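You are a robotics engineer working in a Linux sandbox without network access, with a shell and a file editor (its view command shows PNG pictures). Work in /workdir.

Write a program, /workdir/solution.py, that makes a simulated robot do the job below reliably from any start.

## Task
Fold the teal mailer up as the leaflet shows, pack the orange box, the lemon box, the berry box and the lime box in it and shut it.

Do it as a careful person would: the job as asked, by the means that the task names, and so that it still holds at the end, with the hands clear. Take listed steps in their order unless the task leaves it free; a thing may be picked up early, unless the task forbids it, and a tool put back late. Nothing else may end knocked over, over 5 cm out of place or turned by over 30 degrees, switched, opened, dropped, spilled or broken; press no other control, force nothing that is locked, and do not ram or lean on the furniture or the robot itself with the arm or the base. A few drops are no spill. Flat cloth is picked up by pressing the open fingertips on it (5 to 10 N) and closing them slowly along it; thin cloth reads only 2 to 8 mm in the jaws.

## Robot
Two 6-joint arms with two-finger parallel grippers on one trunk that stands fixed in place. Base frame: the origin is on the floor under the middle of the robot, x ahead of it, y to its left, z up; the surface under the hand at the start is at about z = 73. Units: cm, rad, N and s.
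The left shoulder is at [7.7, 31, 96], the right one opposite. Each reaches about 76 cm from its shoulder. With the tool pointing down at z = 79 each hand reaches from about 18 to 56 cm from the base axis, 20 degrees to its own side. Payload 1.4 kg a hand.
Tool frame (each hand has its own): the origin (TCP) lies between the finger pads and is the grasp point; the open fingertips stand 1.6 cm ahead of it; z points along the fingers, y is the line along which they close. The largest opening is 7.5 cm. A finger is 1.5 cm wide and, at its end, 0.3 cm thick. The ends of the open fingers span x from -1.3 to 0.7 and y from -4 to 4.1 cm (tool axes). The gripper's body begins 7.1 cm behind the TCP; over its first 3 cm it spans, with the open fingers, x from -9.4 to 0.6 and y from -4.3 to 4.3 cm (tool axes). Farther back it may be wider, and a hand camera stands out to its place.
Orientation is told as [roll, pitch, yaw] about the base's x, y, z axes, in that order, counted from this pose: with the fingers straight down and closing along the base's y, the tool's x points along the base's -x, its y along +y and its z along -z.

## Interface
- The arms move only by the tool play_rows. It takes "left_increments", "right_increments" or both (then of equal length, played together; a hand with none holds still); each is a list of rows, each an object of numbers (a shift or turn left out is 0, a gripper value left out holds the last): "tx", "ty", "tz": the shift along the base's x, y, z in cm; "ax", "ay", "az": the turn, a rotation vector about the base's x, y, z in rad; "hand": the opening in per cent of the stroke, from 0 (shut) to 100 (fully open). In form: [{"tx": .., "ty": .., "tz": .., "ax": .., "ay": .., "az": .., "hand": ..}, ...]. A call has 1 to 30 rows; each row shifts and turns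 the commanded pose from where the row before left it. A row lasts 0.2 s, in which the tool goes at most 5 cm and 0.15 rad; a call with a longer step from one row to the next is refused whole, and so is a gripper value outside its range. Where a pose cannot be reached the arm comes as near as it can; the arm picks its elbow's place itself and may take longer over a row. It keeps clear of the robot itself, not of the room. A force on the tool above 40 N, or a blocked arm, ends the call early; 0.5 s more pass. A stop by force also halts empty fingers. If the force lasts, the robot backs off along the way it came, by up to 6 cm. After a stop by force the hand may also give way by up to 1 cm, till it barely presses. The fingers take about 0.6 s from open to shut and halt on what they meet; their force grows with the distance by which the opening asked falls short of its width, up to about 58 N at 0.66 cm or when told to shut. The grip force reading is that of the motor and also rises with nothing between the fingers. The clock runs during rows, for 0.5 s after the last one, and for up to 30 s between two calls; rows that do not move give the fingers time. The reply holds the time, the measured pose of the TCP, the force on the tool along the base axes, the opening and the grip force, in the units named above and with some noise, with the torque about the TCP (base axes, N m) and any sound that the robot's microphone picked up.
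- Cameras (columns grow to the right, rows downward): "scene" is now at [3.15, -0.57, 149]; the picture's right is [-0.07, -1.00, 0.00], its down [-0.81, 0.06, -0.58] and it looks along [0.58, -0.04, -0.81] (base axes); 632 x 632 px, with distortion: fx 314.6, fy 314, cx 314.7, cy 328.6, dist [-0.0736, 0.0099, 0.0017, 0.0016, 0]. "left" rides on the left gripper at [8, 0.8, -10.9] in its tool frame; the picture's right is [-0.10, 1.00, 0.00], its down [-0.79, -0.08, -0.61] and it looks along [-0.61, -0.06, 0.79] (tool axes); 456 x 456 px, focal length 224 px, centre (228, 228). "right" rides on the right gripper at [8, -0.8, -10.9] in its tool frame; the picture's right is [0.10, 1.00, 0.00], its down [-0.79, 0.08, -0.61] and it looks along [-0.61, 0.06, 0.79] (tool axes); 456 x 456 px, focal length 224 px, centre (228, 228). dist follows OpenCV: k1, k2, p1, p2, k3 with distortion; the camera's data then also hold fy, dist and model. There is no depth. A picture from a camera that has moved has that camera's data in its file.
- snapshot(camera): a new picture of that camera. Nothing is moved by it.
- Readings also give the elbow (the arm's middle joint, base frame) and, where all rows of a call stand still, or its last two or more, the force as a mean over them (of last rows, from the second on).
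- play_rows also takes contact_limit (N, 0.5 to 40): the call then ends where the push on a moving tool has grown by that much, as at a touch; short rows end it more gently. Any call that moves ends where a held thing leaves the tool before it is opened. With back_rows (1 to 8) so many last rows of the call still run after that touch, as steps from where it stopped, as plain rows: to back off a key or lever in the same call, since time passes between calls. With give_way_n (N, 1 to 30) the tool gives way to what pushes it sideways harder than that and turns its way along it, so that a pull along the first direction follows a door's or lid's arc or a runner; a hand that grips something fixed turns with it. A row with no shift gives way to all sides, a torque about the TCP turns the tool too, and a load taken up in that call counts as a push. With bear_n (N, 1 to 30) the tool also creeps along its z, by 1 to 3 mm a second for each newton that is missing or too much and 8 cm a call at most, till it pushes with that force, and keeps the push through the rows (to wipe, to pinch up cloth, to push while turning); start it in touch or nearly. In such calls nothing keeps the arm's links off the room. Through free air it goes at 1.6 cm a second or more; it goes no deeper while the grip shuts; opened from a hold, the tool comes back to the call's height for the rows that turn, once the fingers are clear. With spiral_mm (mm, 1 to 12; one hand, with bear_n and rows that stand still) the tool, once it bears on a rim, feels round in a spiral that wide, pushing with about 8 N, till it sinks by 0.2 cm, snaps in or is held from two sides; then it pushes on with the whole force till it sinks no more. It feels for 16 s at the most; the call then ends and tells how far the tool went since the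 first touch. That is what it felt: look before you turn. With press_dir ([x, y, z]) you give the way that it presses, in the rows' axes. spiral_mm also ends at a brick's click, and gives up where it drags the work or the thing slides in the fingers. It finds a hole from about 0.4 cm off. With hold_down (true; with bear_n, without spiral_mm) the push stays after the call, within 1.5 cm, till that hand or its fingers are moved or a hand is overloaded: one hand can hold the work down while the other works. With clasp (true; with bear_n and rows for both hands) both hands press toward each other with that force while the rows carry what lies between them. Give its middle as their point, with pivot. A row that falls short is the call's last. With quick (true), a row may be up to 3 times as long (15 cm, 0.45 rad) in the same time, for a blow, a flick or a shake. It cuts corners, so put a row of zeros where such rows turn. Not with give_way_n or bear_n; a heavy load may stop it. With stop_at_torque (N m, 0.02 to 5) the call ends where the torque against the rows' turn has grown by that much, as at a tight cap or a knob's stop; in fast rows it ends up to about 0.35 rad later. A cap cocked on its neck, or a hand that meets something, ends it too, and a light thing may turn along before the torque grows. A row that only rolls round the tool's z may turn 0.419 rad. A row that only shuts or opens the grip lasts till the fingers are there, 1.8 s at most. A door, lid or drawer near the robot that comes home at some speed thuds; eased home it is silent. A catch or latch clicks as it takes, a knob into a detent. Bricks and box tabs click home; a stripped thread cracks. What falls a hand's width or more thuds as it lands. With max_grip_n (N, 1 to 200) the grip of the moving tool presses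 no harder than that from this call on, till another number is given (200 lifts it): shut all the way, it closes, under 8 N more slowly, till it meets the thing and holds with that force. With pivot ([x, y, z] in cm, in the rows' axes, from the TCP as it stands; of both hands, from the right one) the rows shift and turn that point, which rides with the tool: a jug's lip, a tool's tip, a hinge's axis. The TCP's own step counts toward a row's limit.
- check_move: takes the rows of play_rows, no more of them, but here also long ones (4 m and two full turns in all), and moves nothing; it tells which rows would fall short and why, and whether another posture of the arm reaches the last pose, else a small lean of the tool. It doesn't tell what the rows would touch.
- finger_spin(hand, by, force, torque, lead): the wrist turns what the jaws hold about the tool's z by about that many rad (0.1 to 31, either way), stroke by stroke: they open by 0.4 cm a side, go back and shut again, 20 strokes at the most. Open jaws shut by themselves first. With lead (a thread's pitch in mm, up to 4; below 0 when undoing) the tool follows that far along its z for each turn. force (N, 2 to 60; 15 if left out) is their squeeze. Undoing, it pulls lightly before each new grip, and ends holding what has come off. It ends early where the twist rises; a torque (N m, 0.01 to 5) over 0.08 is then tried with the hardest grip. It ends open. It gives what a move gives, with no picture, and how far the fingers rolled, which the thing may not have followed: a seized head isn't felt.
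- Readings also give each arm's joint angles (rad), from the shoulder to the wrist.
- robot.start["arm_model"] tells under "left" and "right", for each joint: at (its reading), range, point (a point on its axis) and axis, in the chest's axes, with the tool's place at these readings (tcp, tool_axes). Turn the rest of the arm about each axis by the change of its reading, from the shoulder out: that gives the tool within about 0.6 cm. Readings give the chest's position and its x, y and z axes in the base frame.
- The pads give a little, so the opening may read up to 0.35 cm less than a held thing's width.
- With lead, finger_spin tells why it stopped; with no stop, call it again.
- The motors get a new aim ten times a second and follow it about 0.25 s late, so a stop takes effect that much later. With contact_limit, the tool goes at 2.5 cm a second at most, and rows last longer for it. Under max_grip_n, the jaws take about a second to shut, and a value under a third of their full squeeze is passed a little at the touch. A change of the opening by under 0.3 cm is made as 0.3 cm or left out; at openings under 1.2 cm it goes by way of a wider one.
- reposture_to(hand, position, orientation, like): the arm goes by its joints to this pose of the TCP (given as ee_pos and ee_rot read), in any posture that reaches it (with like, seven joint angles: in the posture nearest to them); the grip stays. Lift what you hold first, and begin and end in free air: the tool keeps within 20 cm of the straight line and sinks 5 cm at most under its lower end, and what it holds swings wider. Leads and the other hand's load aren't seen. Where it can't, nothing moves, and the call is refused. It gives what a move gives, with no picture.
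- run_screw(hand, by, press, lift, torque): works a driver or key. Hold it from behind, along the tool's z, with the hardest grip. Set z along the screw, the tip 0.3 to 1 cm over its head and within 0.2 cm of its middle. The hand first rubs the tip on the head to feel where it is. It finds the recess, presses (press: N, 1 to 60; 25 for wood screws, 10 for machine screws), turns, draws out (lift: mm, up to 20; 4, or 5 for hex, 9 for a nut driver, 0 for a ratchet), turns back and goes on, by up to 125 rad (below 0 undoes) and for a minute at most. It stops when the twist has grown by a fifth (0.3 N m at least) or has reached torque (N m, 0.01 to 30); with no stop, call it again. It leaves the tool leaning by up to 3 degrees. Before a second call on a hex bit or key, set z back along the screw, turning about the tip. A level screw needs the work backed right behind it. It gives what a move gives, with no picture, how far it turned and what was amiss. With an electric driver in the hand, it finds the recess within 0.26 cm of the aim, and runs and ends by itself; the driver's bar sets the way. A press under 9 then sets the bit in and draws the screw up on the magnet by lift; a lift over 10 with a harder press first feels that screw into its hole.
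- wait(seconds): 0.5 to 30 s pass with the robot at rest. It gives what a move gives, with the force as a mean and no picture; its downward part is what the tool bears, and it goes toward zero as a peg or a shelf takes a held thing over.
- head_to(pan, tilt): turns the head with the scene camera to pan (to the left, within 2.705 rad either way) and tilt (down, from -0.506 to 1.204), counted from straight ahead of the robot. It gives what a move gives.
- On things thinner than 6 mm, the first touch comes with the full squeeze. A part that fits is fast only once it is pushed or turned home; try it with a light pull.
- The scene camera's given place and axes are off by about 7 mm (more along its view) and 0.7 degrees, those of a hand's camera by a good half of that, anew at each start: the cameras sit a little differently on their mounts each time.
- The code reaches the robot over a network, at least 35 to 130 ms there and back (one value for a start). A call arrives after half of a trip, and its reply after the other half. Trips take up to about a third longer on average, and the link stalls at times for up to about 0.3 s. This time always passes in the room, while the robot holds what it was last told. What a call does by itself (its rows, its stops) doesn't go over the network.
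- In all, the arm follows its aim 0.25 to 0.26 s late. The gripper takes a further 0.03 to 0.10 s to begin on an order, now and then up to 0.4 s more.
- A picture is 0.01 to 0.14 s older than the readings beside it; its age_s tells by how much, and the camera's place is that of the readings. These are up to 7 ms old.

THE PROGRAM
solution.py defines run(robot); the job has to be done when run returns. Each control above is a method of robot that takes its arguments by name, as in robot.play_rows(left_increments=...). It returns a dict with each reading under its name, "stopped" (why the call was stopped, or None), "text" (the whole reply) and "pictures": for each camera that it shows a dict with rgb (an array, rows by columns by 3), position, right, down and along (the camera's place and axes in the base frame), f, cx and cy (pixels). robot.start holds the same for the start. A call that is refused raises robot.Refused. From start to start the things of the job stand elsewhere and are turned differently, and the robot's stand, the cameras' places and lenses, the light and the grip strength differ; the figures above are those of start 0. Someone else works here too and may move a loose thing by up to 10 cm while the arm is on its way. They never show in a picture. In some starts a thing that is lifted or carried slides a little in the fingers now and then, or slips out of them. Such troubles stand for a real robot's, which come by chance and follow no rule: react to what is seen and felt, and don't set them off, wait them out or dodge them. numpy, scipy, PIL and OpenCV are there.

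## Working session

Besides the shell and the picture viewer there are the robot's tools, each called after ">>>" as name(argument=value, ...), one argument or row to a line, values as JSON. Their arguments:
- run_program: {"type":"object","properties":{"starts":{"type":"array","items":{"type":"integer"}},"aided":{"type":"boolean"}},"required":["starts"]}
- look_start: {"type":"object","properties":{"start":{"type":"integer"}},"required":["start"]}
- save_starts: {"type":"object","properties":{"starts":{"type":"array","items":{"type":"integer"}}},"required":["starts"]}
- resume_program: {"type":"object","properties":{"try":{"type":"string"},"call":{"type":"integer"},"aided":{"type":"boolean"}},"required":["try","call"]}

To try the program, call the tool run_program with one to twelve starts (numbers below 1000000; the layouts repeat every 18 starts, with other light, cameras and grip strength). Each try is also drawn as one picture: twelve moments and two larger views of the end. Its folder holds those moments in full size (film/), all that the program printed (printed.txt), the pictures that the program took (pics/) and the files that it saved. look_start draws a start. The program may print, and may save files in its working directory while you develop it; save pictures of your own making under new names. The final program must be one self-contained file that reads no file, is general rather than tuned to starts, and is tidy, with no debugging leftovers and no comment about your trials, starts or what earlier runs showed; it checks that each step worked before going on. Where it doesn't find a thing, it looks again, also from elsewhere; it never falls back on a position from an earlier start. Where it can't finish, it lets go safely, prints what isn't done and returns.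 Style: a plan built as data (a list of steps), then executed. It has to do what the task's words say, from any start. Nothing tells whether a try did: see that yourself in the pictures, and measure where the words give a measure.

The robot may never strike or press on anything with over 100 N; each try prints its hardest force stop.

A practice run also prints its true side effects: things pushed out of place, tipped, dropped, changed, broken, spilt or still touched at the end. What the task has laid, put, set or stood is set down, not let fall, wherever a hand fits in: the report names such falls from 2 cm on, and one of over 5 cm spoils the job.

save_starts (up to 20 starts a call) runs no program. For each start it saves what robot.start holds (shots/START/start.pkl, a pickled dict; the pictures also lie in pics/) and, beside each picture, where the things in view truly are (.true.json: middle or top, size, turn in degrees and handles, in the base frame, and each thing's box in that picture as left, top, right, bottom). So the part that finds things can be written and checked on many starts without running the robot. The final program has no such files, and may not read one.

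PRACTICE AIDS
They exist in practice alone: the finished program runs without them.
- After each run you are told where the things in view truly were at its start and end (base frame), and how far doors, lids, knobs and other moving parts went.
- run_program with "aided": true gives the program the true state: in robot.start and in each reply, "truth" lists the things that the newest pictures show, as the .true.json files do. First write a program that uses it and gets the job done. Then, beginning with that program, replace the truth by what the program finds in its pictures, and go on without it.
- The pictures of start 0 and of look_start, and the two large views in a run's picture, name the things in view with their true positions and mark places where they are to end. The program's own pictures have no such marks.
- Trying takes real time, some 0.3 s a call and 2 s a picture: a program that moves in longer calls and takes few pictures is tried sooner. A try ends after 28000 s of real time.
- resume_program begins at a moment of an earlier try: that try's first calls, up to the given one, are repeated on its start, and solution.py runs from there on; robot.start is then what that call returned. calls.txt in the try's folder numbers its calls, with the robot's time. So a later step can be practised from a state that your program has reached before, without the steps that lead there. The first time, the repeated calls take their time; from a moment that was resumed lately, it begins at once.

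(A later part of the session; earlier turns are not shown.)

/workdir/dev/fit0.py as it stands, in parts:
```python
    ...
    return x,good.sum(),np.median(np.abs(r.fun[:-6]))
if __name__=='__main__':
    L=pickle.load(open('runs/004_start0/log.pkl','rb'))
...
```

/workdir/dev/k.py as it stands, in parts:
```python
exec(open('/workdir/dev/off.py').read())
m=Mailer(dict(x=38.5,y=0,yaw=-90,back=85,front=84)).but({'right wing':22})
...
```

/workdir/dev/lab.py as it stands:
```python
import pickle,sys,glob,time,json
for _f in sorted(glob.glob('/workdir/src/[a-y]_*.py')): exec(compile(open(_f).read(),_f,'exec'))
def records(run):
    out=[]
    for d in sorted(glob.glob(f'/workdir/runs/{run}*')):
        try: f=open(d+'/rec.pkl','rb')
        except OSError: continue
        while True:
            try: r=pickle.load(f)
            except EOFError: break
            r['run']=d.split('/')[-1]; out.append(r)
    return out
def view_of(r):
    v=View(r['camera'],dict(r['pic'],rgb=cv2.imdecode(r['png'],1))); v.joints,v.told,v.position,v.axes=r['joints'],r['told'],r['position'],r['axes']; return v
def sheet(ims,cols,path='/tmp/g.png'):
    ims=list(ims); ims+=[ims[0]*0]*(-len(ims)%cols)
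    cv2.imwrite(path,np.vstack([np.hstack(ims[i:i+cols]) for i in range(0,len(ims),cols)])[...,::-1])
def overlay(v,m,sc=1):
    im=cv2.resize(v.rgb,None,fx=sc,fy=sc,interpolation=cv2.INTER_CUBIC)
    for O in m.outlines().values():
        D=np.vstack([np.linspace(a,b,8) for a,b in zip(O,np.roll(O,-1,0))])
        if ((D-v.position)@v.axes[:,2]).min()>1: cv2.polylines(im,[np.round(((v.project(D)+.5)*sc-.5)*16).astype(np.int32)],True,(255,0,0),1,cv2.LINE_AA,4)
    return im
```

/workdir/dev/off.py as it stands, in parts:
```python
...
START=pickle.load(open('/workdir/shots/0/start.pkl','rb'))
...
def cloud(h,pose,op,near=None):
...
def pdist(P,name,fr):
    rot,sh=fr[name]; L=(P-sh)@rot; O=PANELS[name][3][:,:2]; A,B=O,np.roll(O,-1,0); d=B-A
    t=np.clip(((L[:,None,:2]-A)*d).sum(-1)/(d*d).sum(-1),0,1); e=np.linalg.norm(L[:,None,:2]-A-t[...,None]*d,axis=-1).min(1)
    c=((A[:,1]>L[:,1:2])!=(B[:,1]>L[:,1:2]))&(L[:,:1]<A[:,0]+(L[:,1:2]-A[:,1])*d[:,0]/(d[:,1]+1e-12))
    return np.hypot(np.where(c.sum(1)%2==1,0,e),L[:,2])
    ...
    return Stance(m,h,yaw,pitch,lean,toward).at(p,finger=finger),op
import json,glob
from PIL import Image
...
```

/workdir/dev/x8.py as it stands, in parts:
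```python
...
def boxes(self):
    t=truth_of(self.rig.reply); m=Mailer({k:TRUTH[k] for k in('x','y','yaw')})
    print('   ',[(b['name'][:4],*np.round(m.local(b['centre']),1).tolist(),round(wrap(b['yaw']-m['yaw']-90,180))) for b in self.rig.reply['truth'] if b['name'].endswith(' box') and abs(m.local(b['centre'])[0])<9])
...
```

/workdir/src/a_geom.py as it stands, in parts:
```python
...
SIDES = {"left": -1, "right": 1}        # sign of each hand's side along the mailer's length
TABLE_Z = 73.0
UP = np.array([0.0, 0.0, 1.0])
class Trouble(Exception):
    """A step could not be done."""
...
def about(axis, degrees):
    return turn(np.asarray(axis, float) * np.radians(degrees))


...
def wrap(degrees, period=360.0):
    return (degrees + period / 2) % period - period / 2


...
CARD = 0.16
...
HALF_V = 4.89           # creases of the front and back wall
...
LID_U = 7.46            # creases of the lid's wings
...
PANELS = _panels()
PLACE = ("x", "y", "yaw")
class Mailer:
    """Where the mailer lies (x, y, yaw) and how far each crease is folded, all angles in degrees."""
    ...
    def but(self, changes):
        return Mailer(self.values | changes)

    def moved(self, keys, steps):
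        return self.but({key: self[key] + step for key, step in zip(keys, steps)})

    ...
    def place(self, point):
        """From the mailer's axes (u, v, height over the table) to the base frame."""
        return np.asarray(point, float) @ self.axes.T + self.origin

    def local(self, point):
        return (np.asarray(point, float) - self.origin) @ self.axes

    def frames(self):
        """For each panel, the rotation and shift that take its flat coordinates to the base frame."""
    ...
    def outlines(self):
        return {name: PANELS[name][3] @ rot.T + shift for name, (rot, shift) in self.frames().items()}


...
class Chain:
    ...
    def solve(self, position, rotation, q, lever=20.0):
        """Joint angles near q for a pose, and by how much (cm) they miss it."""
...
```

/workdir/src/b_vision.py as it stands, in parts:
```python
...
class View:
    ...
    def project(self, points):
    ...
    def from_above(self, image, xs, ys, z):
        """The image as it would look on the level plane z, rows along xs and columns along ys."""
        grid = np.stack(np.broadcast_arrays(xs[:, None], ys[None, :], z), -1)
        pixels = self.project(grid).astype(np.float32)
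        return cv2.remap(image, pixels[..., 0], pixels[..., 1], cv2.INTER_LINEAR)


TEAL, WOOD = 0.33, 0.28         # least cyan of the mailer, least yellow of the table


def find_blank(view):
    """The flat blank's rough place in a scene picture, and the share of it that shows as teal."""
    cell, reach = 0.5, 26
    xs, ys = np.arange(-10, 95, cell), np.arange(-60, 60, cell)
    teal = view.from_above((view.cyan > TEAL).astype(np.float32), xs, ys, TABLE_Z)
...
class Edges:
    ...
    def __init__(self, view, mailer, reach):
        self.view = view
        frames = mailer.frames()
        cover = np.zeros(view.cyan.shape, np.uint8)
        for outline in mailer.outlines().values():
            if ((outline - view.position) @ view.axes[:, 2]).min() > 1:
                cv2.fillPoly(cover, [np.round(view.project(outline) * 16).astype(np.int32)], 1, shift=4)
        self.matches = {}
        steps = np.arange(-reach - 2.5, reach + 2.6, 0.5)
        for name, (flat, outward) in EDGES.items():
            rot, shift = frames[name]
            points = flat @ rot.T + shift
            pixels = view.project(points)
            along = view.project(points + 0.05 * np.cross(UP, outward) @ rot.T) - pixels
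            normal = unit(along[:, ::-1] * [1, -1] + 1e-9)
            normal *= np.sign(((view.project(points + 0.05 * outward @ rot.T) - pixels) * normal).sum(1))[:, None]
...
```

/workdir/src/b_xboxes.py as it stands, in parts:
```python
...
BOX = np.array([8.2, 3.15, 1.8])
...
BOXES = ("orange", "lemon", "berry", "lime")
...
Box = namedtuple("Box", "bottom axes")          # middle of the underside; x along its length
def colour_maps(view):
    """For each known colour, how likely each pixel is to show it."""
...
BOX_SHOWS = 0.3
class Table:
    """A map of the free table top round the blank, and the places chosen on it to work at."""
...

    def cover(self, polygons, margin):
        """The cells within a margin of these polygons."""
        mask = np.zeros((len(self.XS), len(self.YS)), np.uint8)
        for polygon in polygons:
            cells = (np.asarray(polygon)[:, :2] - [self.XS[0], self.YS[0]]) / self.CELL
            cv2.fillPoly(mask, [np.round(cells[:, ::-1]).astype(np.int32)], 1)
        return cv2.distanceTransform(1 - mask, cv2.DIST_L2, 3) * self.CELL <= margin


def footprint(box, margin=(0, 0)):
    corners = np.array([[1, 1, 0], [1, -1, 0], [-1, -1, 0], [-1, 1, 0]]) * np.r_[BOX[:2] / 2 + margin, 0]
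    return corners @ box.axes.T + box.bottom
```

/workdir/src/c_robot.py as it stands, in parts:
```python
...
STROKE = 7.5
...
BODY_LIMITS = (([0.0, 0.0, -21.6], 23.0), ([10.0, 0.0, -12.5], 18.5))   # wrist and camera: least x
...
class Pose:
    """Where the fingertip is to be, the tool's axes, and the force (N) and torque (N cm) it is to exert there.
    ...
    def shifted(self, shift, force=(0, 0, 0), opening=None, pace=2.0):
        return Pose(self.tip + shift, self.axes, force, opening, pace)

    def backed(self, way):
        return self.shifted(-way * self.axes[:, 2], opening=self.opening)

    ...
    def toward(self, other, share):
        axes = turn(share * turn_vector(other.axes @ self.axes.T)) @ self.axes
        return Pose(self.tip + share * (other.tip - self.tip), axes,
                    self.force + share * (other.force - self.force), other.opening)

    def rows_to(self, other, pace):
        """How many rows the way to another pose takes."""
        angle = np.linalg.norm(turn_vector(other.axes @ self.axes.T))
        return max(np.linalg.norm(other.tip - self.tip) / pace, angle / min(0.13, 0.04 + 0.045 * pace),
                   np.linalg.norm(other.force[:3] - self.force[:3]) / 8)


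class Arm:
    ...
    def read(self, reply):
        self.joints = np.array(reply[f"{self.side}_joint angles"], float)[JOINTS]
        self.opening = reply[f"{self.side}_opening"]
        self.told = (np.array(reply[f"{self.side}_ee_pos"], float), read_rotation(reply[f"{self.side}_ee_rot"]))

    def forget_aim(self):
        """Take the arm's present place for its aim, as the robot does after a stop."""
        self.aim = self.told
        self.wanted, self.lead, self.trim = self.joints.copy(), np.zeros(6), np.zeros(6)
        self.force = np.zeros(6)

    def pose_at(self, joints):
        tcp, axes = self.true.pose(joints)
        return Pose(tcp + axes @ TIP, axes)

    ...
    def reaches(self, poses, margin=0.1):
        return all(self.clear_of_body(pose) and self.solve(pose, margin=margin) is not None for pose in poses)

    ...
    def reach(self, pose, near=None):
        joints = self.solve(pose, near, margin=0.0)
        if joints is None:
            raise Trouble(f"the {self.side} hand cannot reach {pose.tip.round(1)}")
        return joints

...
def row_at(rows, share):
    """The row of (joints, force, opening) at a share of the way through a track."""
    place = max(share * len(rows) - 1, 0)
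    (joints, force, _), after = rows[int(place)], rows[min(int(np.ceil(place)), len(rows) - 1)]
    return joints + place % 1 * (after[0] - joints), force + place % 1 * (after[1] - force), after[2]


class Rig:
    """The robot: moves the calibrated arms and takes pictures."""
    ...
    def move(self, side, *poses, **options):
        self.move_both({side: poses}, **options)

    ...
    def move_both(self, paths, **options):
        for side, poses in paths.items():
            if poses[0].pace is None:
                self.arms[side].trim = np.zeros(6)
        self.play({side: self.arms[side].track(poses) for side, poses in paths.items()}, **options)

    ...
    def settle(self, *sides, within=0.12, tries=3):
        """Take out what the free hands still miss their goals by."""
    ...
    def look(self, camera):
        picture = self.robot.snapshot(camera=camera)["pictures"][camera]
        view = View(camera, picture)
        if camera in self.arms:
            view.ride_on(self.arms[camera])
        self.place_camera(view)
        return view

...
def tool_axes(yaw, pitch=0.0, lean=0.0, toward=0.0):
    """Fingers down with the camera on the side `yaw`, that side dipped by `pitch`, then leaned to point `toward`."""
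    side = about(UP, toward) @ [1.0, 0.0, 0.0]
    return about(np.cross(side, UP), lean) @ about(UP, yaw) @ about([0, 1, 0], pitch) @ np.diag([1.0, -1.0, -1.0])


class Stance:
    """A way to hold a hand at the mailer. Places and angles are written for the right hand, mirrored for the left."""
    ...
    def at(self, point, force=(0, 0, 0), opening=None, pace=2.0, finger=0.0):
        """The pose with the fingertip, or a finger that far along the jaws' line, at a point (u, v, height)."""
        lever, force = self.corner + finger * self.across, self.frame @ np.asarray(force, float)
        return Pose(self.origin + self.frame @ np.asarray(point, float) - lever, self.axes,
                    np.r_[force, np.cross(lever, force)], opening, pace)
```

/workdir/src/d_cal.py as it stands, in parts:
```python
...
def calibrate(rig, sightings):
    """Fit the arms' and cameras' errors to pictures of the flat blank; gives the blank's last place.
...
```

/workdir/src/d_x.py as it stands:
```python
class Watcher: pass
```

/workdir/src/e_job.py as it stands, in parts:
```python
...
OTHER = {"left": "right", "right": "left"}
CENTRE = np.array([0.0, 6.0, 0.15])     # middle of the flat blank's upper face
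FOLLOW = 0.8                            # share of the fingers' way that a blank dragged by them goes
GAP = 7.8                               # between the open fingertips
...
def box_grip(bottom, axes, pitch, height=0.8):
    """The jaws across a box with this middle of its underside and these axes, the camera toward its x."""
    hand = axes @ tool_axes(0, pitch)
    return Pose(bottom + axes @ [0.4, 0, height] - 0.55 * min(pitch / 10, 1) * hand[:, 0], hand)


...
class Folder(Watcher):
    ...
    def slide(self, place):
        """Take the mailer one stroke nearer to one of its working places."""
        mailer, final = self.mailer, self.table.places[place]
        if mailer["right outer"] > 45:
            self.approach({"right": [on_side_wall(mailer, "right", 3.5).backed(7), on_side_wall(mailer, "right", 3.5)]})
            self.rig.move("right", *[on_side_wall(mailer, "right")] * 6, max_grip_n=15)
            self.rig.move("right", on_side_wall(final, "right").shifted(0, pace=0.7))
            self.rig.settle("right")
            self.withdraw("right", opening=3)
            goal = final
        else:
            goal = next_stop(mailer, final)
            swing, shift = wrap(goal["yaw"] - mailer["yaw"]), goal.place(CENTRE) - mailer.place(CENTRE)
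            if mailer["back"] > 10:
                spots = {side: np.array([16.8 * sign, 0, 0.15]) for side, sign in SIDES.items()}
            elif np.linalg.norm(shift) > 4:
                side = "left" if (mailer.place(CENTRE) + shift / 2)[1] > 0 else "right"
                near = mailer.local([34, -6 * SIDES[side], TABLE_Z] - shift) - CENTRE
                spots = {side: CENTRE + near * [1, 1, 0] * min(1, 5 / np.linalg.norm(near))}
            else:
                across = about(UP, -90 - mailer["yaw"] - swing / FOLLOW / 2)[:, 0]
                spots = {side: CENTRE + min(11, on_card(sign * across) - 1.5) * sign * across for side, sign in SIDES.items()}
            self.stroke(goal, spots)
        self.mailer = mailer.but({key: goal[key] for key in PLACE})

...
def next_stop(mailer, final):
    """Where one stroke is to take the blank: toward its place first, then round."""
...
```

```bash
cd /workdir; rm src/d_x.py; cat > src/d_watch.py <<'EOF'


# ---------------------------------------------------------------- keeping track of things

CENTRE = np.array([0.0, 6.0, 0.15])     # middle of the flat blank's upper face
SURVEY = [((0, 0, 17), (-90, 0, 0, 0)), ((10, 0, 12), (30, 20, 0, 0)), ((6, -2, 11), (-120, 0, 25, 180))]
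LOOKOUT = ((20, -3, 16), (-15, 35))
FREE_GRIP = 30


class Watcher:
    """Knows where the mailer, the boxes and the table are, and where the hands wait."""

    def __init__(self, robot):
        self.rig = Rig(robot)
        self.mailer = self.table = self.scene = None
        self.boxes, self.sightings, self.touching = {}, [], set()

    def wait_at(self, poses):
        poses = {side: [pose] for side, pose in poses.items() if self.rig.arms[side].goal.rows_to(pose, 1) > 1
                 or self.rig.arms[side].opening < STROKE - 0.5}
        if poses:
            self.rig.move_both(poses, max_grip_n=FREE_GRIP)

    def rest(self, *sides):
        """Take hands out of the scene camera's view of the table."""
        self.wait_at({side: Pose([27, -41 * SIDES[side], 101], tool_axes(-135 * SIDES[side]), opening=STROKE, pace=None)
                      for side in sides})

    def look_out(self, *sides):
        """Take hands to where their cameras see the mailer from its ends."""
        point, stance = LOOKOUT
        self.wait_at({side: Stance(self.table.places["upright"], side, *stance).at(point, opening=STROKE, pace=None)
                      for side in sides})

    def survey(self):
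        """Look at the flat blank from all round, and calibrate the arms and cameras on it."""
        rig = self.rig
        rig.take(rig.robot.head_to(pan=0, tilt=1.0))
        self.rest(*SIDES)
        self.scene = rig.look("scene")
        self.mailer, share = find_blank(self.scene)
        if share < 0.5:
            raise Trouble("the flat mailer does not show")
        x, y, _ = self.mailer.place(CENTRE)
        middle, views = Mailer({"x": np.clip(x - 6, 35, 41), "y": np.clip(y, -8, 8), "yaw": -90}), [self.scene]
        for side, arm in rig.arms.items():
            poses = [Stance(middle, side, *stance).at(point, opening=STROKE, pace=None) for point, stance in SURVEY]
            for pose in poses:
                if arm.solve(pose) is not None:
                    rig.move(side, pose)
                    views.append(rig.look(side))
            self.rest(side)
        self.confirm()
        self.mailer, _ = calibrate(rig, self.sightings + [[self.mailer, *views]])
        self.sightings.append([self.mailer, *views])
        self.boxes = find_boxes(self.scene)
        self.table = self.table or Table(self.scene, self.mailer, self.boxes)

    def confirm(self):
        """Make sure that the mailer still lies where it was last seen."""
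        teal = cv2.erode(np.uint8(self.scene.cyan > TEAL), np.ones((3, 3))) & self.scene.cover(self.mailer)
        if (teal & (self.rig.look("scene").yellow > WOOD)).sum() > 0.02 * teal.sum():
            raise Trouble("the mailer has moved")

    def see(self, expected):
        """Find the mailer anew, knowing which creases have been worked on and what they should have come to."""
        self.look_out(*SIDES)
        views = [self.rig.look(camera) for camera in ("scene", *SIDES)]
        self.scene, self.mailer = views[0], fit_mailer(views, self.mailer, expected)
EOF
python3 - <<'EOF'
import re
p='/workdir/src/b_vision.py'; s=open(p).read()
s=s.replace('''        return cv2.remap(image, pixels[..., 0], pixels[..., 1], cv2.INTER_LINEAR)
''','''        return cv2.remap(image, pixels[..., 0], pixels[..., 1], cv2.INTER_LINEAR)

    def cover(self, mailer):
        """The pixels that a mailer would take up."""
        mask = np.zeros(self.cyan.shape, np.uint8)
        for outline in mailer.outlines().values():
            if ((outline - self.position) @ self.axes[:, 2]).min() > 1:
                cv2.fillPoly(mask, [np.round(self.project(outline) * 16).astype(np.int32)], 1, shift=4)
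        return mask
''')
s=s.replace('''        frames = mailer.frames()
        cover = np.zeros(view.cyan.shape, np.uint8)
        for outline in mailer.outlines().values():
            if ((outline - view.position) @ view.axes[:, 2]).min() > 1:
                cv2.fillPoly(cover, [np.round(view.project(outline) * 16).astype(np.int32)], 1, shift=4)
''','''        frames, cover = mailer.frames(), view.cover(mailer)
''')
open(p,'w').write(s)
p='/workdir/src/e_job.py'; s=open(p).read()
s=s.replace('''CENTRE = np.array([0.0, 6.0, 0.15])     # middle of the flat blank's upper face
''','''EAR_STANDS = 80                         # least angle of an ear that a side wall can be rolled over
''')
open(p,'w').write(s)
EOF
cat > src/f_pack.py <<'EOF'


# ---------------------------------------------------------------- packing

PITCH = 37          # of a hand that sets a box into the mailer
CARRY = 2.8         # height at which a box travels over the table


def area(mailer, us, vs):
    return mailer.place([(us[0], vs[0], 0), (us[1], vs[0], 0), (us[1], vs[1], 0), (us[0], vs[1], 0)])


class Packer(Folder):
    """Moves the boxes: out of the way while the mailer is folded, then into it."""

    def __init__(self, robot):
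        super().__init__(robot)
        self.packed, self.carrying = {}, None

    def busy_cells(self):
        """The part of the table that the mailer and the hands working on it still need."""
        flat, upright = self.table.places.values()
        mailer, polygons = self.mailer, [area(upright, (-25.5, 25.5), (-5, 6)), area(upright, (-19, 19), (-11, 11))]
        if mailer["right outer"] > 45:
            return self.table.cover([area(mailer, (-15, 15), (-20, 10))], 0)
        if mailer["back"] < 45:
            polygons += [area(flat, (-21, 21), (-11, 25)), area(flat, (0, 25.5), (8, 26))]
        way = [mailer]
        while mailer["back"] < 45 and offset(way[-1], flat) > 0.1:
            goal = next_stop(way[-1], flat)
            steps = [goal["x"] - way[-1]["x"], goal["y"] - way[-1]["y"], goal["yaw"] - way[-1]["yaw"]]
            way += [way[-1].moved(PLACE, np.multiply(steps, share)) for share in (0.25, 0.5, 0.75, 1)]
        return self.table.cover(polygons, 0) | self.table.cover([o for stop in way for o in stop.outlines().values()], 2)

    def grips(self, box, pitches):
        """The (side, box seen from the camera's end, pitch) by which a hand can take a box, best first."""
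        sides = sorted(SIDES, key=lambda side: SIDES[side] * box.bottom[1])
        for pitch, side, half in itertools.product(pitches, sides, (0, 180)):
            turned = Box(box.bottom, box.axes @ about(UP, half))
            pose = box_grip(*turned, pitch)
            if self.rig.arms[side].reaches([pose, pose.shifted(7 * UP)]) and self.table.has_room(pose):
                yield side, turned, pitch

    def in_the_way(self):
        busy = self.busy_cells()
        return [name for name, box in self.boxes.items() if name not in self.packed
                and ((self.table.cover([footprint(box)], 0) & busy).any() or not any(self.grips(box, [PITCH])))]

    def parking(self, name):
        """A grip on a box and a free spot that it can be set down at, from which it can be packed later."""
        box, middle = self.boxes[name], self.table.places["upright"]["y"]
        others = [footprint(other, (1, 2.5)) for key, other in self.boxes.items() if key != name and key not in self.packed]
        free = self.table.top & ~self.busy_cells() & ~self.table.cover(others, 0)
        spots = [Box(np.array([x, middle + sign * u, TABLE_Z]), about(UP, 180))
                 for x in np.arange(38, 60, 1.0) for u in np.arange(22, 37, 1.0) for sign in (-1, 1)]
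        spots = [spot for spot in spots if free[self.table.cover([footprint(spot, (0.5, 0.5))], 0)].all()]
        spots.sort(key=lambda spot: spot.bottom[0] + abs(spot.bottom[1]) - 40 * (spot.bottom[1] * box.bottom[1] > 0))
        grips = list(self.grips(box, (PITCH, 24, 12, 0)))
        for spot in spots:
            if any(self.grips(spot, [PITCH])):
                for (side, taken, pitch), half in itertools.product(grips, (0, 180)):
                    pose = box_grip(spot.bottom, spot.axes @ about(UP, half), pitch)
                    if self.rig.arms[side].reaches([pose, pose.shifted(7 * UP)]) and self.table.has_room(pose):
                        return (side, taken, pitch), Box(spot.bottom, spot.axes @ about(UP, half))
        raise Trouble(f"there is no room for the {name} box")

    def find_boxes(self):
        self.rest(*SIDES)
        self.boxes = find_boxes(self.rig.look("scene"))

    def take(self, name, side, box, pitch):
        """Look at a box from close by, grip it and lift it."""
        rig = self.rig
        rig.move(side, box_grip(*box, pitch).shifted(7 * UP, opening=STROKE, pace=None))
        view = rig.look(side)
        box, score = fit_lying(view, colour_maps(view), name, box, 1.6)
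        if score < BOX_SHOWS:
            raise Trouble(f"the {name} box is not where it was")
        grip = box_grip(*box, pitch)
        rig.move(side, grip.shifted(2.5 * UP, opening=5.6))
        rig.settle(side)
        rig.move(side, grip.shifted(0, pace=1.0))
        rig.settle(side)
        rig.move(side, *[grip.shifted(0, opening=0)] * 6, max_grip_n=15)
        if abs(rig.arms[side].opening - BOX[1] + 0.1) > 0.4:
            raise Trouble(f"the {name} box is not in the jaws")
        self.carrying = side
        rig.move(side, grip.shifted(CARRY * UP), holding=True)

    def release(self, side, pose, opening, *way):
        self.rig.move(side, *[pose.shifted(0, opening=opening)] * 3, *way)
        self.carrying = None

    def park(self, name):
        (side, box, pitch), spot = self.parking(name)
        self.take(name, side, box, pitch)
        arm, put = self.rig.arms[side], box_grip(*spot, pitch)
        first, last = arm.goal, put.shifted(CARRY * UP)
        self.rig.move(side, *level_way(arm, first, last), holding=True)
        self.rig.settle(side)
        self.rig.move(side, put.shifted(0, -UP, pace=0.6), holding=True)
        self.release(side, put, 5, put.shifted(7 * UP))

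    def clear(self):
        """Park one of the boxes that are in the way."""
        self.park(self.in_the_way()[0])

    def berth(self):
        """For the next box: its place along the mailer, the place where it comes down, its tilt and its drop."""
        taken = sorted(self.packed.values())
        if len(taken) < 2:
            sign = 1 if taken and taken[0] < 0 else -1
            return 5.35 * sign, 4.6 * sign, 13 * sign, 0
        low, high = max(zip(taken, taken[1:]), key=lambda pair: pair[1] - pair[0])
        if len(taken) == 2:
            return low + BOX[1] + 0.05, low + BOX[1] + 1.2, 0, 1.0
        return (low + high) / 2, (low + high) / 2, 0, 1.0

    def pack(self, name):
        rig, mailer = self.rig, self.mailer
        side, box, pitch = next(self.grips(self.boxes[name], [PITCH]))
        self.take(name, side, box, pitch)
        u, entry, tilt, drop = self.berth()
        axes = mailer.axes @ about([0, 1, 0], -tilt) @ about(UP, -90)
        edge = np.sign(tilt) * BOX[1] / 2

        def over(u, v, height, pace=2.0):
            return box_grip(mailer.place([u - edge, v + 0.3, CARD + height]) + edge * axes[:, 1], axes, pitch).shifted(0, pace=pace)

        arm, sign = rig.arms[side], SIDES[side]
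        rig.move(side, *level_way(arm, arm.goal, over(19 * sign, -1.5, CARRY)), over(14 * sign, -1.5, 6.2),
                 over(entry, -1, 6.2, 3), holding=True)
        rig.look(side)
        rig.move(side, over(entry, 0, 5.5), over(entry, 0, 2.3), holding=True)
        rig.settle(side)
        rig.move(side, over(entry, 0, 1, 0.5), over(u, 0, 1, 0.4), holding=True)
        rig.settle(side)
        rig.move(side, over(u, 0, drop, 0.4), holding=True)
        self.release(side, over(u, 0, drop), 3.7, over(u - tilt / 28, 0, drop + 2.5, 1), over(u - tilt / 28, -2, drop + 7))
        self.packed[name] = u
        rig.look(side)


def offset(mailer, place):
    """How far a mailer is from a place, counting three degrees as a centimetre."""
    return max(abs(mailer["x"] - place["x"]), abs(mailer["y"] - place["y"]), abs(wrap(mailer["yaw"] - place["yaw"])) / 3)


def level_way(arm, first, last):
    """Poses between two at about one height, turning the way round that the arm's joints allow."""
    start, end = arm.wanted, arm.reach(last)
    poses = [arm.pose_at(start + share * (end - start)) for share in np.linspace(0, 1, 7)[1:]]
    for pose, share in zip(poses, np.linspace(0, 1, 7)[1:]):
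        heading = [np.degrees(np.arctan2(p.axes[1, 1], p.axes[0, 1])) for p in (first, pose, last)]
        ends = [Pose(p.tip, about(UP, heading[1] - yaw) @ p.axes) for p, yaw in ((first, heading[0]), (last, heading[2]))]
        level = ends[0].toward(ends[1], share)
        pose.tip, pose.axes, pose.pace = level.tip, level.axes, 3.0
    return poses
EOF
python3 - <<'EOF'
p='/workdir/src/b_xboxes.py'; s=open(p).read()
s=s.replace('''    def cover(self, polygons, margin):''','''    def has_room(self, pose):
        """Whether a hand in this pose keeps away from the things at the table's ends."""
        return all(-41 < (pose.tip + pose.axes @ part)[1] < self.edges[2] + 12 for part in ([9, 0, -13], [-9, 0, -10], [-4, 0, -20]))

    def cover(self, polygons, margin):''')
open(p,'w').write(s)
EOF
cat > src/g_plan.py <<'EOF'


# ---------------------------------------------------------------- the plan

class Job(Packer):
    def let_go(self):
        """Set down what is carried, open the jaws and take the hands away."""
        for side in sorted(SIDES, key=lambda side: side != self.carrying):
            arm = self.rig.arms[side]
            arm.forget_aim()
            pose = arm.pose
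            opening = min(arm.opening + 1.5, STROKE) if arm.opening > 0.05 else 0
            if pose.tip[2] < TABLE_Z + 15 or side in self.touching:
                self.rig.move(side, *[pose.shifted(0, opening=opening)] * 3, pose.shifted(0.5 * UP).backed(8))
        self.touching.clear()
        self.carrying = None

    def look_again(self, expected):
        if expected is not None:
            self.see(expected)

    def look_at_all(self, expected):
        self.find_boxes()


Step = namedtuple("Step", "title action done expected needs tries", defaults=({}, (), 3))


def within(limits):
    """A test that creases stand between angles."""
    return lambda job: all(low <= job.mailer[name] <= high for name, (low, high) in limits.items())


def survey(count):
    return Step("survey the table", (Job.survey,), lambda job: len(job.sightings) >= count, None)


def slide(place, slack=1.2):
    return Step("slide the mailer to its place", (Job.slide, place),
                lambda job: offset(job.mailer, job.table.places[place]) < slack, {}, (CLEAR,), 14)


def fold(title, action, limits, expected, needs=()):
    return Step(title, action, within(limits), expected, needs)


CLEAR = Step("move the boxes aside", (Job.clear,), lambda job: not job.in_the_way(), "boxes", (), 8)
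WALLS = tuple(fold(f"set the {wall} wall upright", (Job.right_wall, wall), {wall: (82, 100)}, {wall: 86})
              for wall in ("front", "back"))


def ears(side):
    names = [f"{side} {wall} ear" for wall in ("front", "back")]
    return fold(f"fold the {side} ears in", (Job.crease_ears, side), {name: (EAR_STANDS, 120) for name in names},
                {name: 88 for name in names} | {"front": 85, "back": 85}, (slide("upright", 2), *WALLS))


def side_wall(side):
    inner, rim, outer, wing = (f"{side} {part}" for part in ("inner", "rim", "outer", "wing"))
    flat_wing = fold(f"flatten the {wing}", (Job.flatten_wing, side), {wing: (-30, 12)}, {wing: 3, "back": 85})
    lift = Step(f"lift the {side} side's edge", (Job.lift_edge, side, inner, (13.5, -0.3), 0, 5.08, 32, 39),
                lambda job: job.mailer[inner] + job.mailer[rim] + 2 * job.mailer[outer] > 11, {inner: 8, rim: 8})
    return Step(f"roll the {side} side over and latch it", (Job.latch_side, side),
                lambda job: job.mailer[outer] > 85 and job.mailer[rim] + job.mailer[inner] > 170,
                {outer: 90, rim: 90, inner: 90}, (slide("upright"), flat_wing, *WALLS, lift))


PLAN = [
    survey(1),
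    slide("flat"),
    survey(2),
    CLEAR,
    fold("lift the front wall's edge", (Job.lift_edge, "right", "front", (3, -HALF_V), -90, 5.0),
         {"front": (13, 100)}, {"front": 18}, (slide("flat", 2),)),
    fold("lift the right wing's edge", (Job.lift_edge, "right", "right wing", (LID_U, 15.8), 0, 4.12),
         {"right wing": (11, 100)}, {"right wing": 18}, (slide("flat", 2),)),
    fold("raise the back wall", (Job.raise_back,), {"back": (45, 100)}, {"back": 62, "lid": 0, "right wing": 18}),
    slide("upright"),
    fold("crease the back wall", (Job.crease_back,), {"back": (80, 100)}, {"back": 85, "lid": 0}),
    fold("crease the front wall", (Job.crease_front,), {"front": (78, 100)}, {"front": 85}, (slide("upright", 2),)),
    ears("right"),
    ears("left"),
    side_wall("right"),
    side_wall("left"),
    *(Step(f"pack the {name} box", (Job.pack, name), lambda job, name=name: name in job.packed, "all",
           (slide("upright", 2), CLEAR)) for name in BOXES),
    fold("crease the wings", (Job.crease_wings,), {f"{side} wing": (50, 100) for side in SIDES},
         {"left wing": 61, "right wing": 61, "lid": 0}, (slide("upright"),)),
    fold("crease the tuck flap", (Job.crease_tuck,), {"tuck": (42, 100)}, {"tuck": 52, "lid": -5}, (slide("upright"),)),
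    fold("lower the lid", (Job.lower_lid,), {"lid": (40, 95)}, {"lid": 50, "left wing": 88, "right wing": 88}, (slide("upright"),)),
    fold("lead the tuck flap in", (Job.tuck_in,), {"lid": (62, 95), "tuck": (85, 115)}, {"lid": 66, "tuck": 103}),
    fold("press the lid shut", (Job.press_lid,), {"lid": (87, 95)}, {"lid": 91, "tuck": 88}),
]


def carry_out(job, step):
    """Do a step, and what it needs, until it is seen to be done."""
    for attempt in itertools.count():
        if step.done(job):
            return
        if attempt == step.tries:
            raise Trouble(f"could not {step.title}")
        for need in step.needs:
            carry_out(job, need)
        action, *arguments = step.action
        try:
            action(job, *arguments)
        except (Trouble, job.rig.robot.Refused) as trouble:
            print(f"{step.title}: {trouble}")
            job.let_go()
        if step.expected == "all" or isinstance(step.expected, dict):
            job.see(step.expected if isinstance(step.expected, dict) else {})
        if step.expected in ("all", "boxes"):
            job.find_boxes()


def run(robot):
    job = Job(robot)
    for number, step in enumerate(PLAN):
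        try:
            carry_out(job, step)
        except (Trouble, robot.Refused) as trouble:
            print(f"Stopped: {trouble}. Not done: {'; '.join(step.title for step in PLAN[number:])}.")
            break
    job.rest(*SIDES)
EOF
cat > dev/dry.py <<'EOF'
exec(open('/workdir/dev/lab.py').read())
src=open('/workdir/dev/off.py').read(); exec(src[src.index("START="):src.index("import json,glob")])
class FakeRobot:
    class Refused(Exception): pass
    start=START
    def wait(s,**k): return None
NOTES={}
def note(k,v): NOTES[k]=min(NOTES.get(k,99),v)
def play(self,tracks,holding=False,**o):
    count=max(len(r) for r in tracks.values()); job=JOB[0]
    for k in range(count):
        for side,rows in tracks.items():
            q,f,op=row_at(rows,(k+1)/count); a=self.arms[side]; a.wanted=a.joints=q; a.force=f
            if op is not None: a.opening=max(op,3.05 if job.carrying==side or o.get('max_grip_n')==15 and job.mode=='box' else 0) if job.mode!='lift' or op>=STROKE else op+2.8
            p=a.pose; lo,hi=a.chain.limits.T; lo=lo.copy(); lo[2]=.35; mg=np.degrees(np.minimum(q-lo,hi-q))
            if mg.min()<3: note(f'{side[0]}.j{mg.argmin()}',mg.min())
            b=min((p.tip+p.axes@pt)[0]-least for pt,least in BODY_LIMITS)
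            w=p.tip+p.axes@[0,0,-21.6]
            if b<0 and abs(w[1])<30 and w[2]<99: note(f'{side[0]}.body',b)
        if k%2==0 and (SW[0] or k%6==0):
            Cs={h:cloud(h,a.pose,a.opening,a.joints)[0] for h,a in self.arms.items()}
            d=cKDTree(np.vstack(list(Cs['left'].values()))[::3]).query(np.vstack(list(Cs['right'].values()))[::3],distance_upper_bound=6)[0].min()
            if d<4: note('hands'+'~'*SW[0],d)
            if SW[0]:
                for h in tracks:
                    P=np.vstack([c[::4] for c in Cs[h].values()]); P=P[(np.abs(job.mailer.local(P))<[22,27,22]).all(1)]
                    for m in job.states if len(P) else ():
                        fr=m.frames()
                        for n in PANELS:
                            d=pdist(P,n,fr).min()
                            if d<1.5: note(f'{h[0]}~{n}',d)
Rig.play=play; Rig.wait=lambda s,t:None; Rig.settle=lambda s,*a,**k:None; Rig.look=lambda s,c:None
_mb=Rig.move_both; SW=[0]; JOB=[None]
def mb(self,paths,**o):
    SW[0]=int(any(p[0].pace is None for p in paths.values())); _mb(self,paths,**o)
Rig.move_both=mb
Watcher.confirm=lambda s:None
def dry(x0,y0,only=None):
    job=JOB[0]=Job(FakeRobot()); job.table=T=object.__new__(Table); T.edges=(20,70,y0+37); T.top=np.ones((len(T.XS),len(T.YS)),bool)
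    T.places={n:Mailer(dict(x=x,y=y0,yaw=-90.)) for n,x in (('flat',x0),('upright',41.5))}
    job.mailer=T.places['flat']; job.states=[job.mailer]; job.mode=''; job.rest(*SIDES); job.look_out(*SIDES)
    def do(step,force=False):
        if step.action[0] in (Job.survey,Job.clear) or step.done(job) and not force: return
        for n in step.needs: do(n,n.action[0]==Job.right_wall and step.action==(Job.latch_side,'right'))
        act,*args=step.action; ex=step.expected if isinstance(step.expected,dict) else {}
        job.mode={Job.lift_edge:'lift',Job.pack:'box'}.get(act,'')
        if act==Job.pack:
            job.boxes[args[0]]=Box(np.array([38+10*(args[0] in('berry','lime')),y0+(28 if args[0] in('orange','berry') else -28),73.]),np.eye(3)); job.rest(*SIDES)
        NOTES.clear(); job.states=[job.mailer,job.mailer.but(ex)]
        if not only or act.__name__ in only:
            try: act(job,*args); job.look_out(*SIDES)
            except (Trouble,StopIteration) as e: NOTES[str(e)]=0; job.touching.clear(); n=dict(NOTES); job.look_out(*SIDES); NOTES.clear(); NOTES.update(n)
        elif act==Job.slide: job.mailer=job.mailer.but({k:T.places[args[0]][k] for k in PLACE})
        if NOTES: print('  ',act.__name__,*args[:2],{k:round(float(v),1) for k,v in NOTES.items()})
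        job.mailer=job.mailer.but(ex)
    print('x0,y0',x0,y0)
    for step in PLAN: do(step)
fit_lying=lambda v,m,n,b,r:(b,1); colour_maps=lambda v:None
if __name__=='__main__':
    for a in sys.argv[1].split():
        dry(*map(float,a.split(',')),only=sys.argv[2:])
EOF
(time python3 dev/dry.py "38,0" ) > /tmp/a.txt 2>&1 & python3 dev/dry.py "31,-5" > /tmp/b.txt 2>&1; wait; cat /tmp/a.txt /tmp/b.txt
```

```text
x0,y0 38.0 0.0
   lift_edge right right wing {'the right hand cannot reach [54.3 -7.8 74.1]': 0.0}
   raise_back {'l.body': -0.9}
   crease_back {'the right hand cannot reach [ 50.8 -15.1  83. ]': 0.0}
   crease_front {'r.body': -1.3, 'hands': 3.9}
   right_wall back {'r~right wing': 0.1}
   latch_side right {'hands': 0.6, 'hands~': 1.2, 'r~tuck': 1.3}
   latch_side left {'hands': 0.6, 'hands~': 0.6, 'l~tuck': 1.4}
   crease_tuck {'l.body': -3.1}
   tuck_in {'hands': 3.4}

real	0m10.453s
user	0m10.224s
sys	0m0.120s
x0,y0 31.0 -5.0
   raise_back {'l.body': -7.9}
   crease_back {'the right hand cannot reach [ 50.8 -20.1  83. ]': 0.0}
   crease_front {'r.body': -1.3, 'hands': 3.9}
   right_wall back {'r~right wing': 0.2}
   latch_side right {'hands': 0.6, 'hands~': 1.1, 'r~tuck': 1.3}
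   latch_side left {'hands': 0.6, 'hands~': 0.6, 'l~tuck': 1.4}
   crease_tuck {'l.body': -3.1}
   tuck_in {'hands': 3.4}
```

```bash
cd /workdir; cat dev/base.py | cut -c1-260; cat dev/x4.py dev/x5.py dev/x6.py| cut -c1-240
```

```text
class DevJob(Job):
    def note(self,tag,*keys):
        s=''
        for h,a in self.rig.arms.items():
            p=self.mailer.local(a.pose.tip)
            if abs(p[0])<22 and p[1]>-13 and (h!=getattr(self,'holder',0)): s+=' %s(%.1f %.1f %.1f|%.1f %.1f %.1f o%.1f g%.0f F%.0f %.0f %.0f)'%(h[0].upper(),*p,*((a.pose.tip-a.goal.tip)@self.mailer.axes),a.opening,self.rig.reply[h+'_gripper_force'],*(np.array
        t=truth_of(self.rig.reply)
        print('  ',tag,s,tr(self.rig,*keys) if keys else brief(t))
    def survey(self):
        rig=self.rig; self.rest(*SIDES)
        sv=rig.look('scene'); m,sc=find_blank(sv); views=[sv]
        for h in SIDES:
            for u,v,z,*st in ((0,0,17,-90,0,0,0),(5,12,12,-90,0,10,0),(3,2,10,0,0,0,0),(10,0,12,30,20,0,0),(6,-3,11,-120,0,25,180)):
                p=Stance(m,h,*st).at([u,v,z],opening=STROKE,pace=None)
                if rig.arms[h].solve(p) is None: print('skip',h,u,v); continue
                rig.move(h,p); views.append(rig.look(h))
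            self.rest(h)
        m,mi=calibrate(rig,views,m); self.mailer=m; rig.look('scene'); t=truth_of(rig.reply)
        print('cal',[(len(k),round(float(np.median(abs(k))),2)) for k in mi],brief(m.values)[:60],'truth',brief(t))
        self.gauge=(m['yaw']-t['yaw'],np.array([t['x'],t['y'],0]),np.array([m['x'],m['y'],0]))
    def see(self,snap=True):
        if snap: self.rig.look('scene')
        t=dict(TRUTH); g=self.gauge; t0=dict(t)
        if 'x' in t:
            p=about(UP,g[0])@(np.array([t['x'],t['y'],0])-g[1])+g[2]; t.update(x=p[0],y=p[1],yaw=t['yaw']+g[0])
        self.mailer=self.mailer.but({k:v for k,v in t.items() if k not in('z','tilt')}); print('   see',brief(t0))
    def box(self,name):
        self.rig.look('scene'); g=self.gauge
        t=[t for t in self.rig.reply['truth'] if t['name']==name+' box'][0]
        p=about(UP,g[0])@(np.array([*t['centre'][:2],0])-g[1])+g[2]; return (p[0],p[1],t['yaw']+g[0])
    def park(self,name,goal):
        b=self.box(name); side='left' if b[1]>0 else 'right'
        self.carry(side,*self.grips(side,b,goal)[0]); self.rest(side); print('  ',np.round(self.box(name),1))
    def hold(self,side,*a,**k):
        self.holder=side; Job.hold(self,side,*a,**k)
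    def withdraw(self,side):
        self.holder=0; Job.withdraw(self,side)
    def go(self,side,panel,keys,note=True,k=0.0,show=()):
        for a,b in zip(keys,keys[1:]):
            self.rig.move(side,*self.arc(side,panel,[a,b],k))
            if note: self.note('%d'%b[0],*show)
    def pause(self,s): self.rig.take(self.rig.robot.wait(seconds=s))
    def peek(self,*cams):
        t={}
        for c in cams or ('scene',): self.rig.look(c); t.update(truth_of(self.rig.reply))
        print('   peek',brief(t))
    def set(self,d): self.mailer=self.mailer.but(d)
KB=[(-26,11.6,6.0,.5,187,-31,8,-90),(0,11.6,6.0,.4,187,-31,8,-90),(25,11.6,6.0,.4,187,-31,-8,-90),(60,11.6,6.0,.3,187,-29,-27,-90),(90,11.6,5.95,.3,187,-27,-31,-90),(134,11.6,5.75,.4,187,-24,-31,-90)]
KF=[(-26,11.6,-6.0,.5,187,-24,22,90),(0,11.6,-6.0,.4,187,-24,22,90),(25,11.6,-6.0,.4,187,-24,18,90),(60,11.6,-6.0,.3,187,-24,10,90),(90,11.6,-5.95,.3,187,-24,5,90),(134,11.6,-5.75,.4,187,-24,0,90)]
def ear(self,side,which):
    rig=self.rig; self.mailer=m=self.mailer.but({which:88}); K=KB if which=='back' else KF; panel=f'{side} {which} ear'
    p,_=outside(m.but({panel:K[0][0]}),side,panel,*K[0][1:4]); st=Stance(m,side,*K[0][4:])
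    rig.move(side,st.at(p+[5,0,6],opening=0,pace=None),st.at(p+[2,0,1]),st.at(p,pace=1)); rig.settle(side); self.note('in',panel,which)
    self.go(side,panel,K[:2],0,.045); self.go(side,panel,K[1:],1,.045,(panel,which)); rig.wait(6)
    B=[K[5],(90,*K[5][1:4],*K[4][4:]),(66,*K[5][1:4],*K[4][4:])]
    self.go(side,panel,B,1,0,(panel,which))
    g=rig.arms[side].goal; rig.move(side,g.shifted(st.frame@[3,0,2]),g.shifted(st.frame@[6,0,7])); self.note('out',panel,which)
DevJob.ear=ear
PLAN=[()]*21
for s in ('right',):
    PLAN+=[('hold',OTHER[s],(17.3,0),(0,38,0,90),STROKE,22),('ear',s,'back'),('ear',s,'front'),('withdraw',OTHER[s]),('rest',s),('see',)]
def run(robot): drive(robot,DevJob,PLAN)
# outer, fold, along the inner, clear, pitch, lean, gap of the second finger to the wall
KS=[(3,22,1.9,.5,0,50,None),(20,32,2.1,.35,0,50,None),(50,42,2.6,.25,8,54,None),(78,55,3.0,.15,22,52,None),(93,72,3.3,.1,34,36,.6),(92,95,3.3,.1,38,18,.1),(90,125,3.5,.1,38,3,0),(90,150,3.9,.05,38,0,0),(90,162,3.9,0,38,0,0)]
def side_pose(m,side,key,v=-1.0):
    outer,fold,along,clear,pitch,lean,room=key
    mm=m.but({f'{side} outer':outer,f'{side} rim':fold/2,f'{side} inner':fold/2})
    p,n=outside(mm,side,f'{side} inner',13.76+along,v,clear); p[2]=max(p[2],.3)
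    op=0 if room is None else (SIDE_U+.1+room-p[0])/np.cos(np.radians(lean))
    return mm,Stance(m,side,-90,pitch,lean,180).at(p,n*min(.9,.3+outer/120),op,.7,-op/2),op
def roll(self,side):
    rig,m=self.rig,self.mailer
    st=Stance(m,side,-90,0,50,180)
    rig.move(side,st.at([21.5,-1,6],opening=0,pace=None),st.at([20.5,-1,1.0]),max_grip_n=10); rig.settle(side)
    rig.move(side,st.at([20,-1,.3],-.5*UP,pace=.4),st.at([17,-1,.3],-.5*UP,pace=.6))
    P=(f'{side} outer',f'{side} rim',f'{side} inner',f'{side} front ear',f'{side} back ear','front','back')
    K=np.array([[-9 if x is None else x for x in k] for k in KS],float)
    for a,b in zip(K,K[1:]):
        poses=[]
        for t in np.linspace(0,1,6)[1:]:
            k=list(a+t*(b-a)); k[-1]=None if b[-1]<0 else (b[-1] if a[-1]<0 else k[-1])
            poses.append(side_pose(m,side,k)[1])
        rig.move(side,*poses); b[1]>90 and self.note('%d/%d'%tuple(b[:2]),*P)
def squeeze(self,side):
    rig=self.rig; arm=rig.arms[side]
    P=(f'{side} outer',f'{side} rim',f'{side} inner',f'{side} front ear',f'{side} back ear','front','back')
    g=arm.goal; p=self.mailer.local(arm.pose.tip); p[0]=8.05*SIDES[side]; g.tip=self.mailer.place(p)
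    for grip,down in ((22,-3),(6,9)):
        rig.move(side,*[g.shifted(0,-down*UP,opening=0)]*6,max_grip_n=grip); self.note('squeezed %d %d'%(grip,down),*P)
    rig.move(side,g.shifted(0,opening=0),*[g.shifted(0,opening=2.5)]*3); self.note('open',*P)
    rig.move(side,g.shifted(-7*g.axes[:,2])); rig.look(side)
def press(self,side):
    rig=self.rig; st=Stance(self.mailer,side,0,0); p=np.array([7.75,0,5.25])
    P=(f'{side} outer',f'{side} rim',f'{side} inner',f'{side} front ear',f'{side} back ear','front','back')
    rig.move(side,st.at(p+4*UP,opening=0,pace=None),st.at(p+UP)); rig.settle(side)
    rig.move(side,st.at(p,-2*UP,pace=.4),*[st.at(p,-10*UP)]*3); rig.look(side); self.note('pressed',*P)
    rig.move(side,st.at(p),st.at(p+4*UP)); self.rest(side)
DevJob.roll=roll; DevJob.squeeze=squeeze; DevJob.press=press
def tow(self,side,x):
    rig=self.rig; goal=self.mailer.but({'x':x,'y':0,'yaw':-90})
    a,b=(Stance(m,side,-90,30).at([8.05,-1,2.6]) for m in (self.mailer,goal))
    rig.move(side,a.shifted(-7*a.axes[:,2],opening=3.5,pace=None),a); rig.settle(side)
    rig.move(side,*[a.shifted(0,opening=0)]*6,b.shifted(0,pace=.7),max_grip_n=15); rig.settle(side)
    rig.move(side,*[b.shifted(0,opening=3)]*3,b.shifted(-7*b.axes[:,2])); self.rest(side); self.see()
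DevJob.tow=tow
exec_=None
def pushwall(self,side,which):
    rig,m=self.rig,self.mailer
    u,v,*st=(6,-8.6,0,35,20,90) if which=='front' else (5.5,8.9,-90,-18,55,180)
    K=[(a,u,v,.3,*st) for a in (60,75,85,93)]
    p,_=outside(m.but({which:60}),side,which,u,v,.3); S=Stance(m,side,*st); top=S.at(p).shifted(-7*S.axes[:,2],opening=0,pace=None)
    rig.move(side,top,S.at(p)); rig.settle(side)
    self.go(side,which,K,0,.15); self.peek(); rig.wait(3); self.note('top',which)
    self.go(side,which,K[::-1],0); rig.move(side,top.shifted(0)); self.rest(side); self.see()
DevJob.pushwall=pushwall
def riding(mailer,ref,panel,pose):
    (r0,s0),(r1,s1)=ref.frames()[panel],mailer.frames()[panel]; R=r1@r0.T
    return Pose(R@(pose.tip-s0)+s1,R@pose.axes,pose.force,pose.opening,pose.pace)
def wing_pose(m,side,angle,opening=0,back=0,pitch=45,d=2.1,z=10.6):
    ref=m.but({'back':90,'lid':0,f'{side} wing':0}); st=Stance(ref,side,0,pitch)
    p=st.at([LID_U+d,HALF_V,z]); p=p.shifted(-back*p.axes[:,2],opening=opening)
    return riding(m.but({f'{side} wing':angle}),ref,f'{side} wing',p)
def unbend(self,side):
    rig,m=self.rig,self.mailer; w=m[f'{side} wing']; P=(f'{side} wing','back','lid')
    W=lambda a,b,**k: wing_pose(m.but({'back':b}),side,a,pitch=40,**k)
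    p=W(w,m['back'],opening=4,back=6); p.pace=None
    rig.move(side,p,W(w,m['back'],opening=4)); rig.settle(side); self.peek()
    rig.move(side,*[W(w,m['back'])]*6,max_grip_n=8); self.note('held',*P)
    rig.move(side,W(0,85),W(-20,91)); rig.wait(4); self.peek()
    rig.move(side,W(0,88),*[W(0,88,opening=3)]*3,W(0,88,opening=3,back=6)); self.rest(side); self.see()
DevJob.unbend=unbend
```

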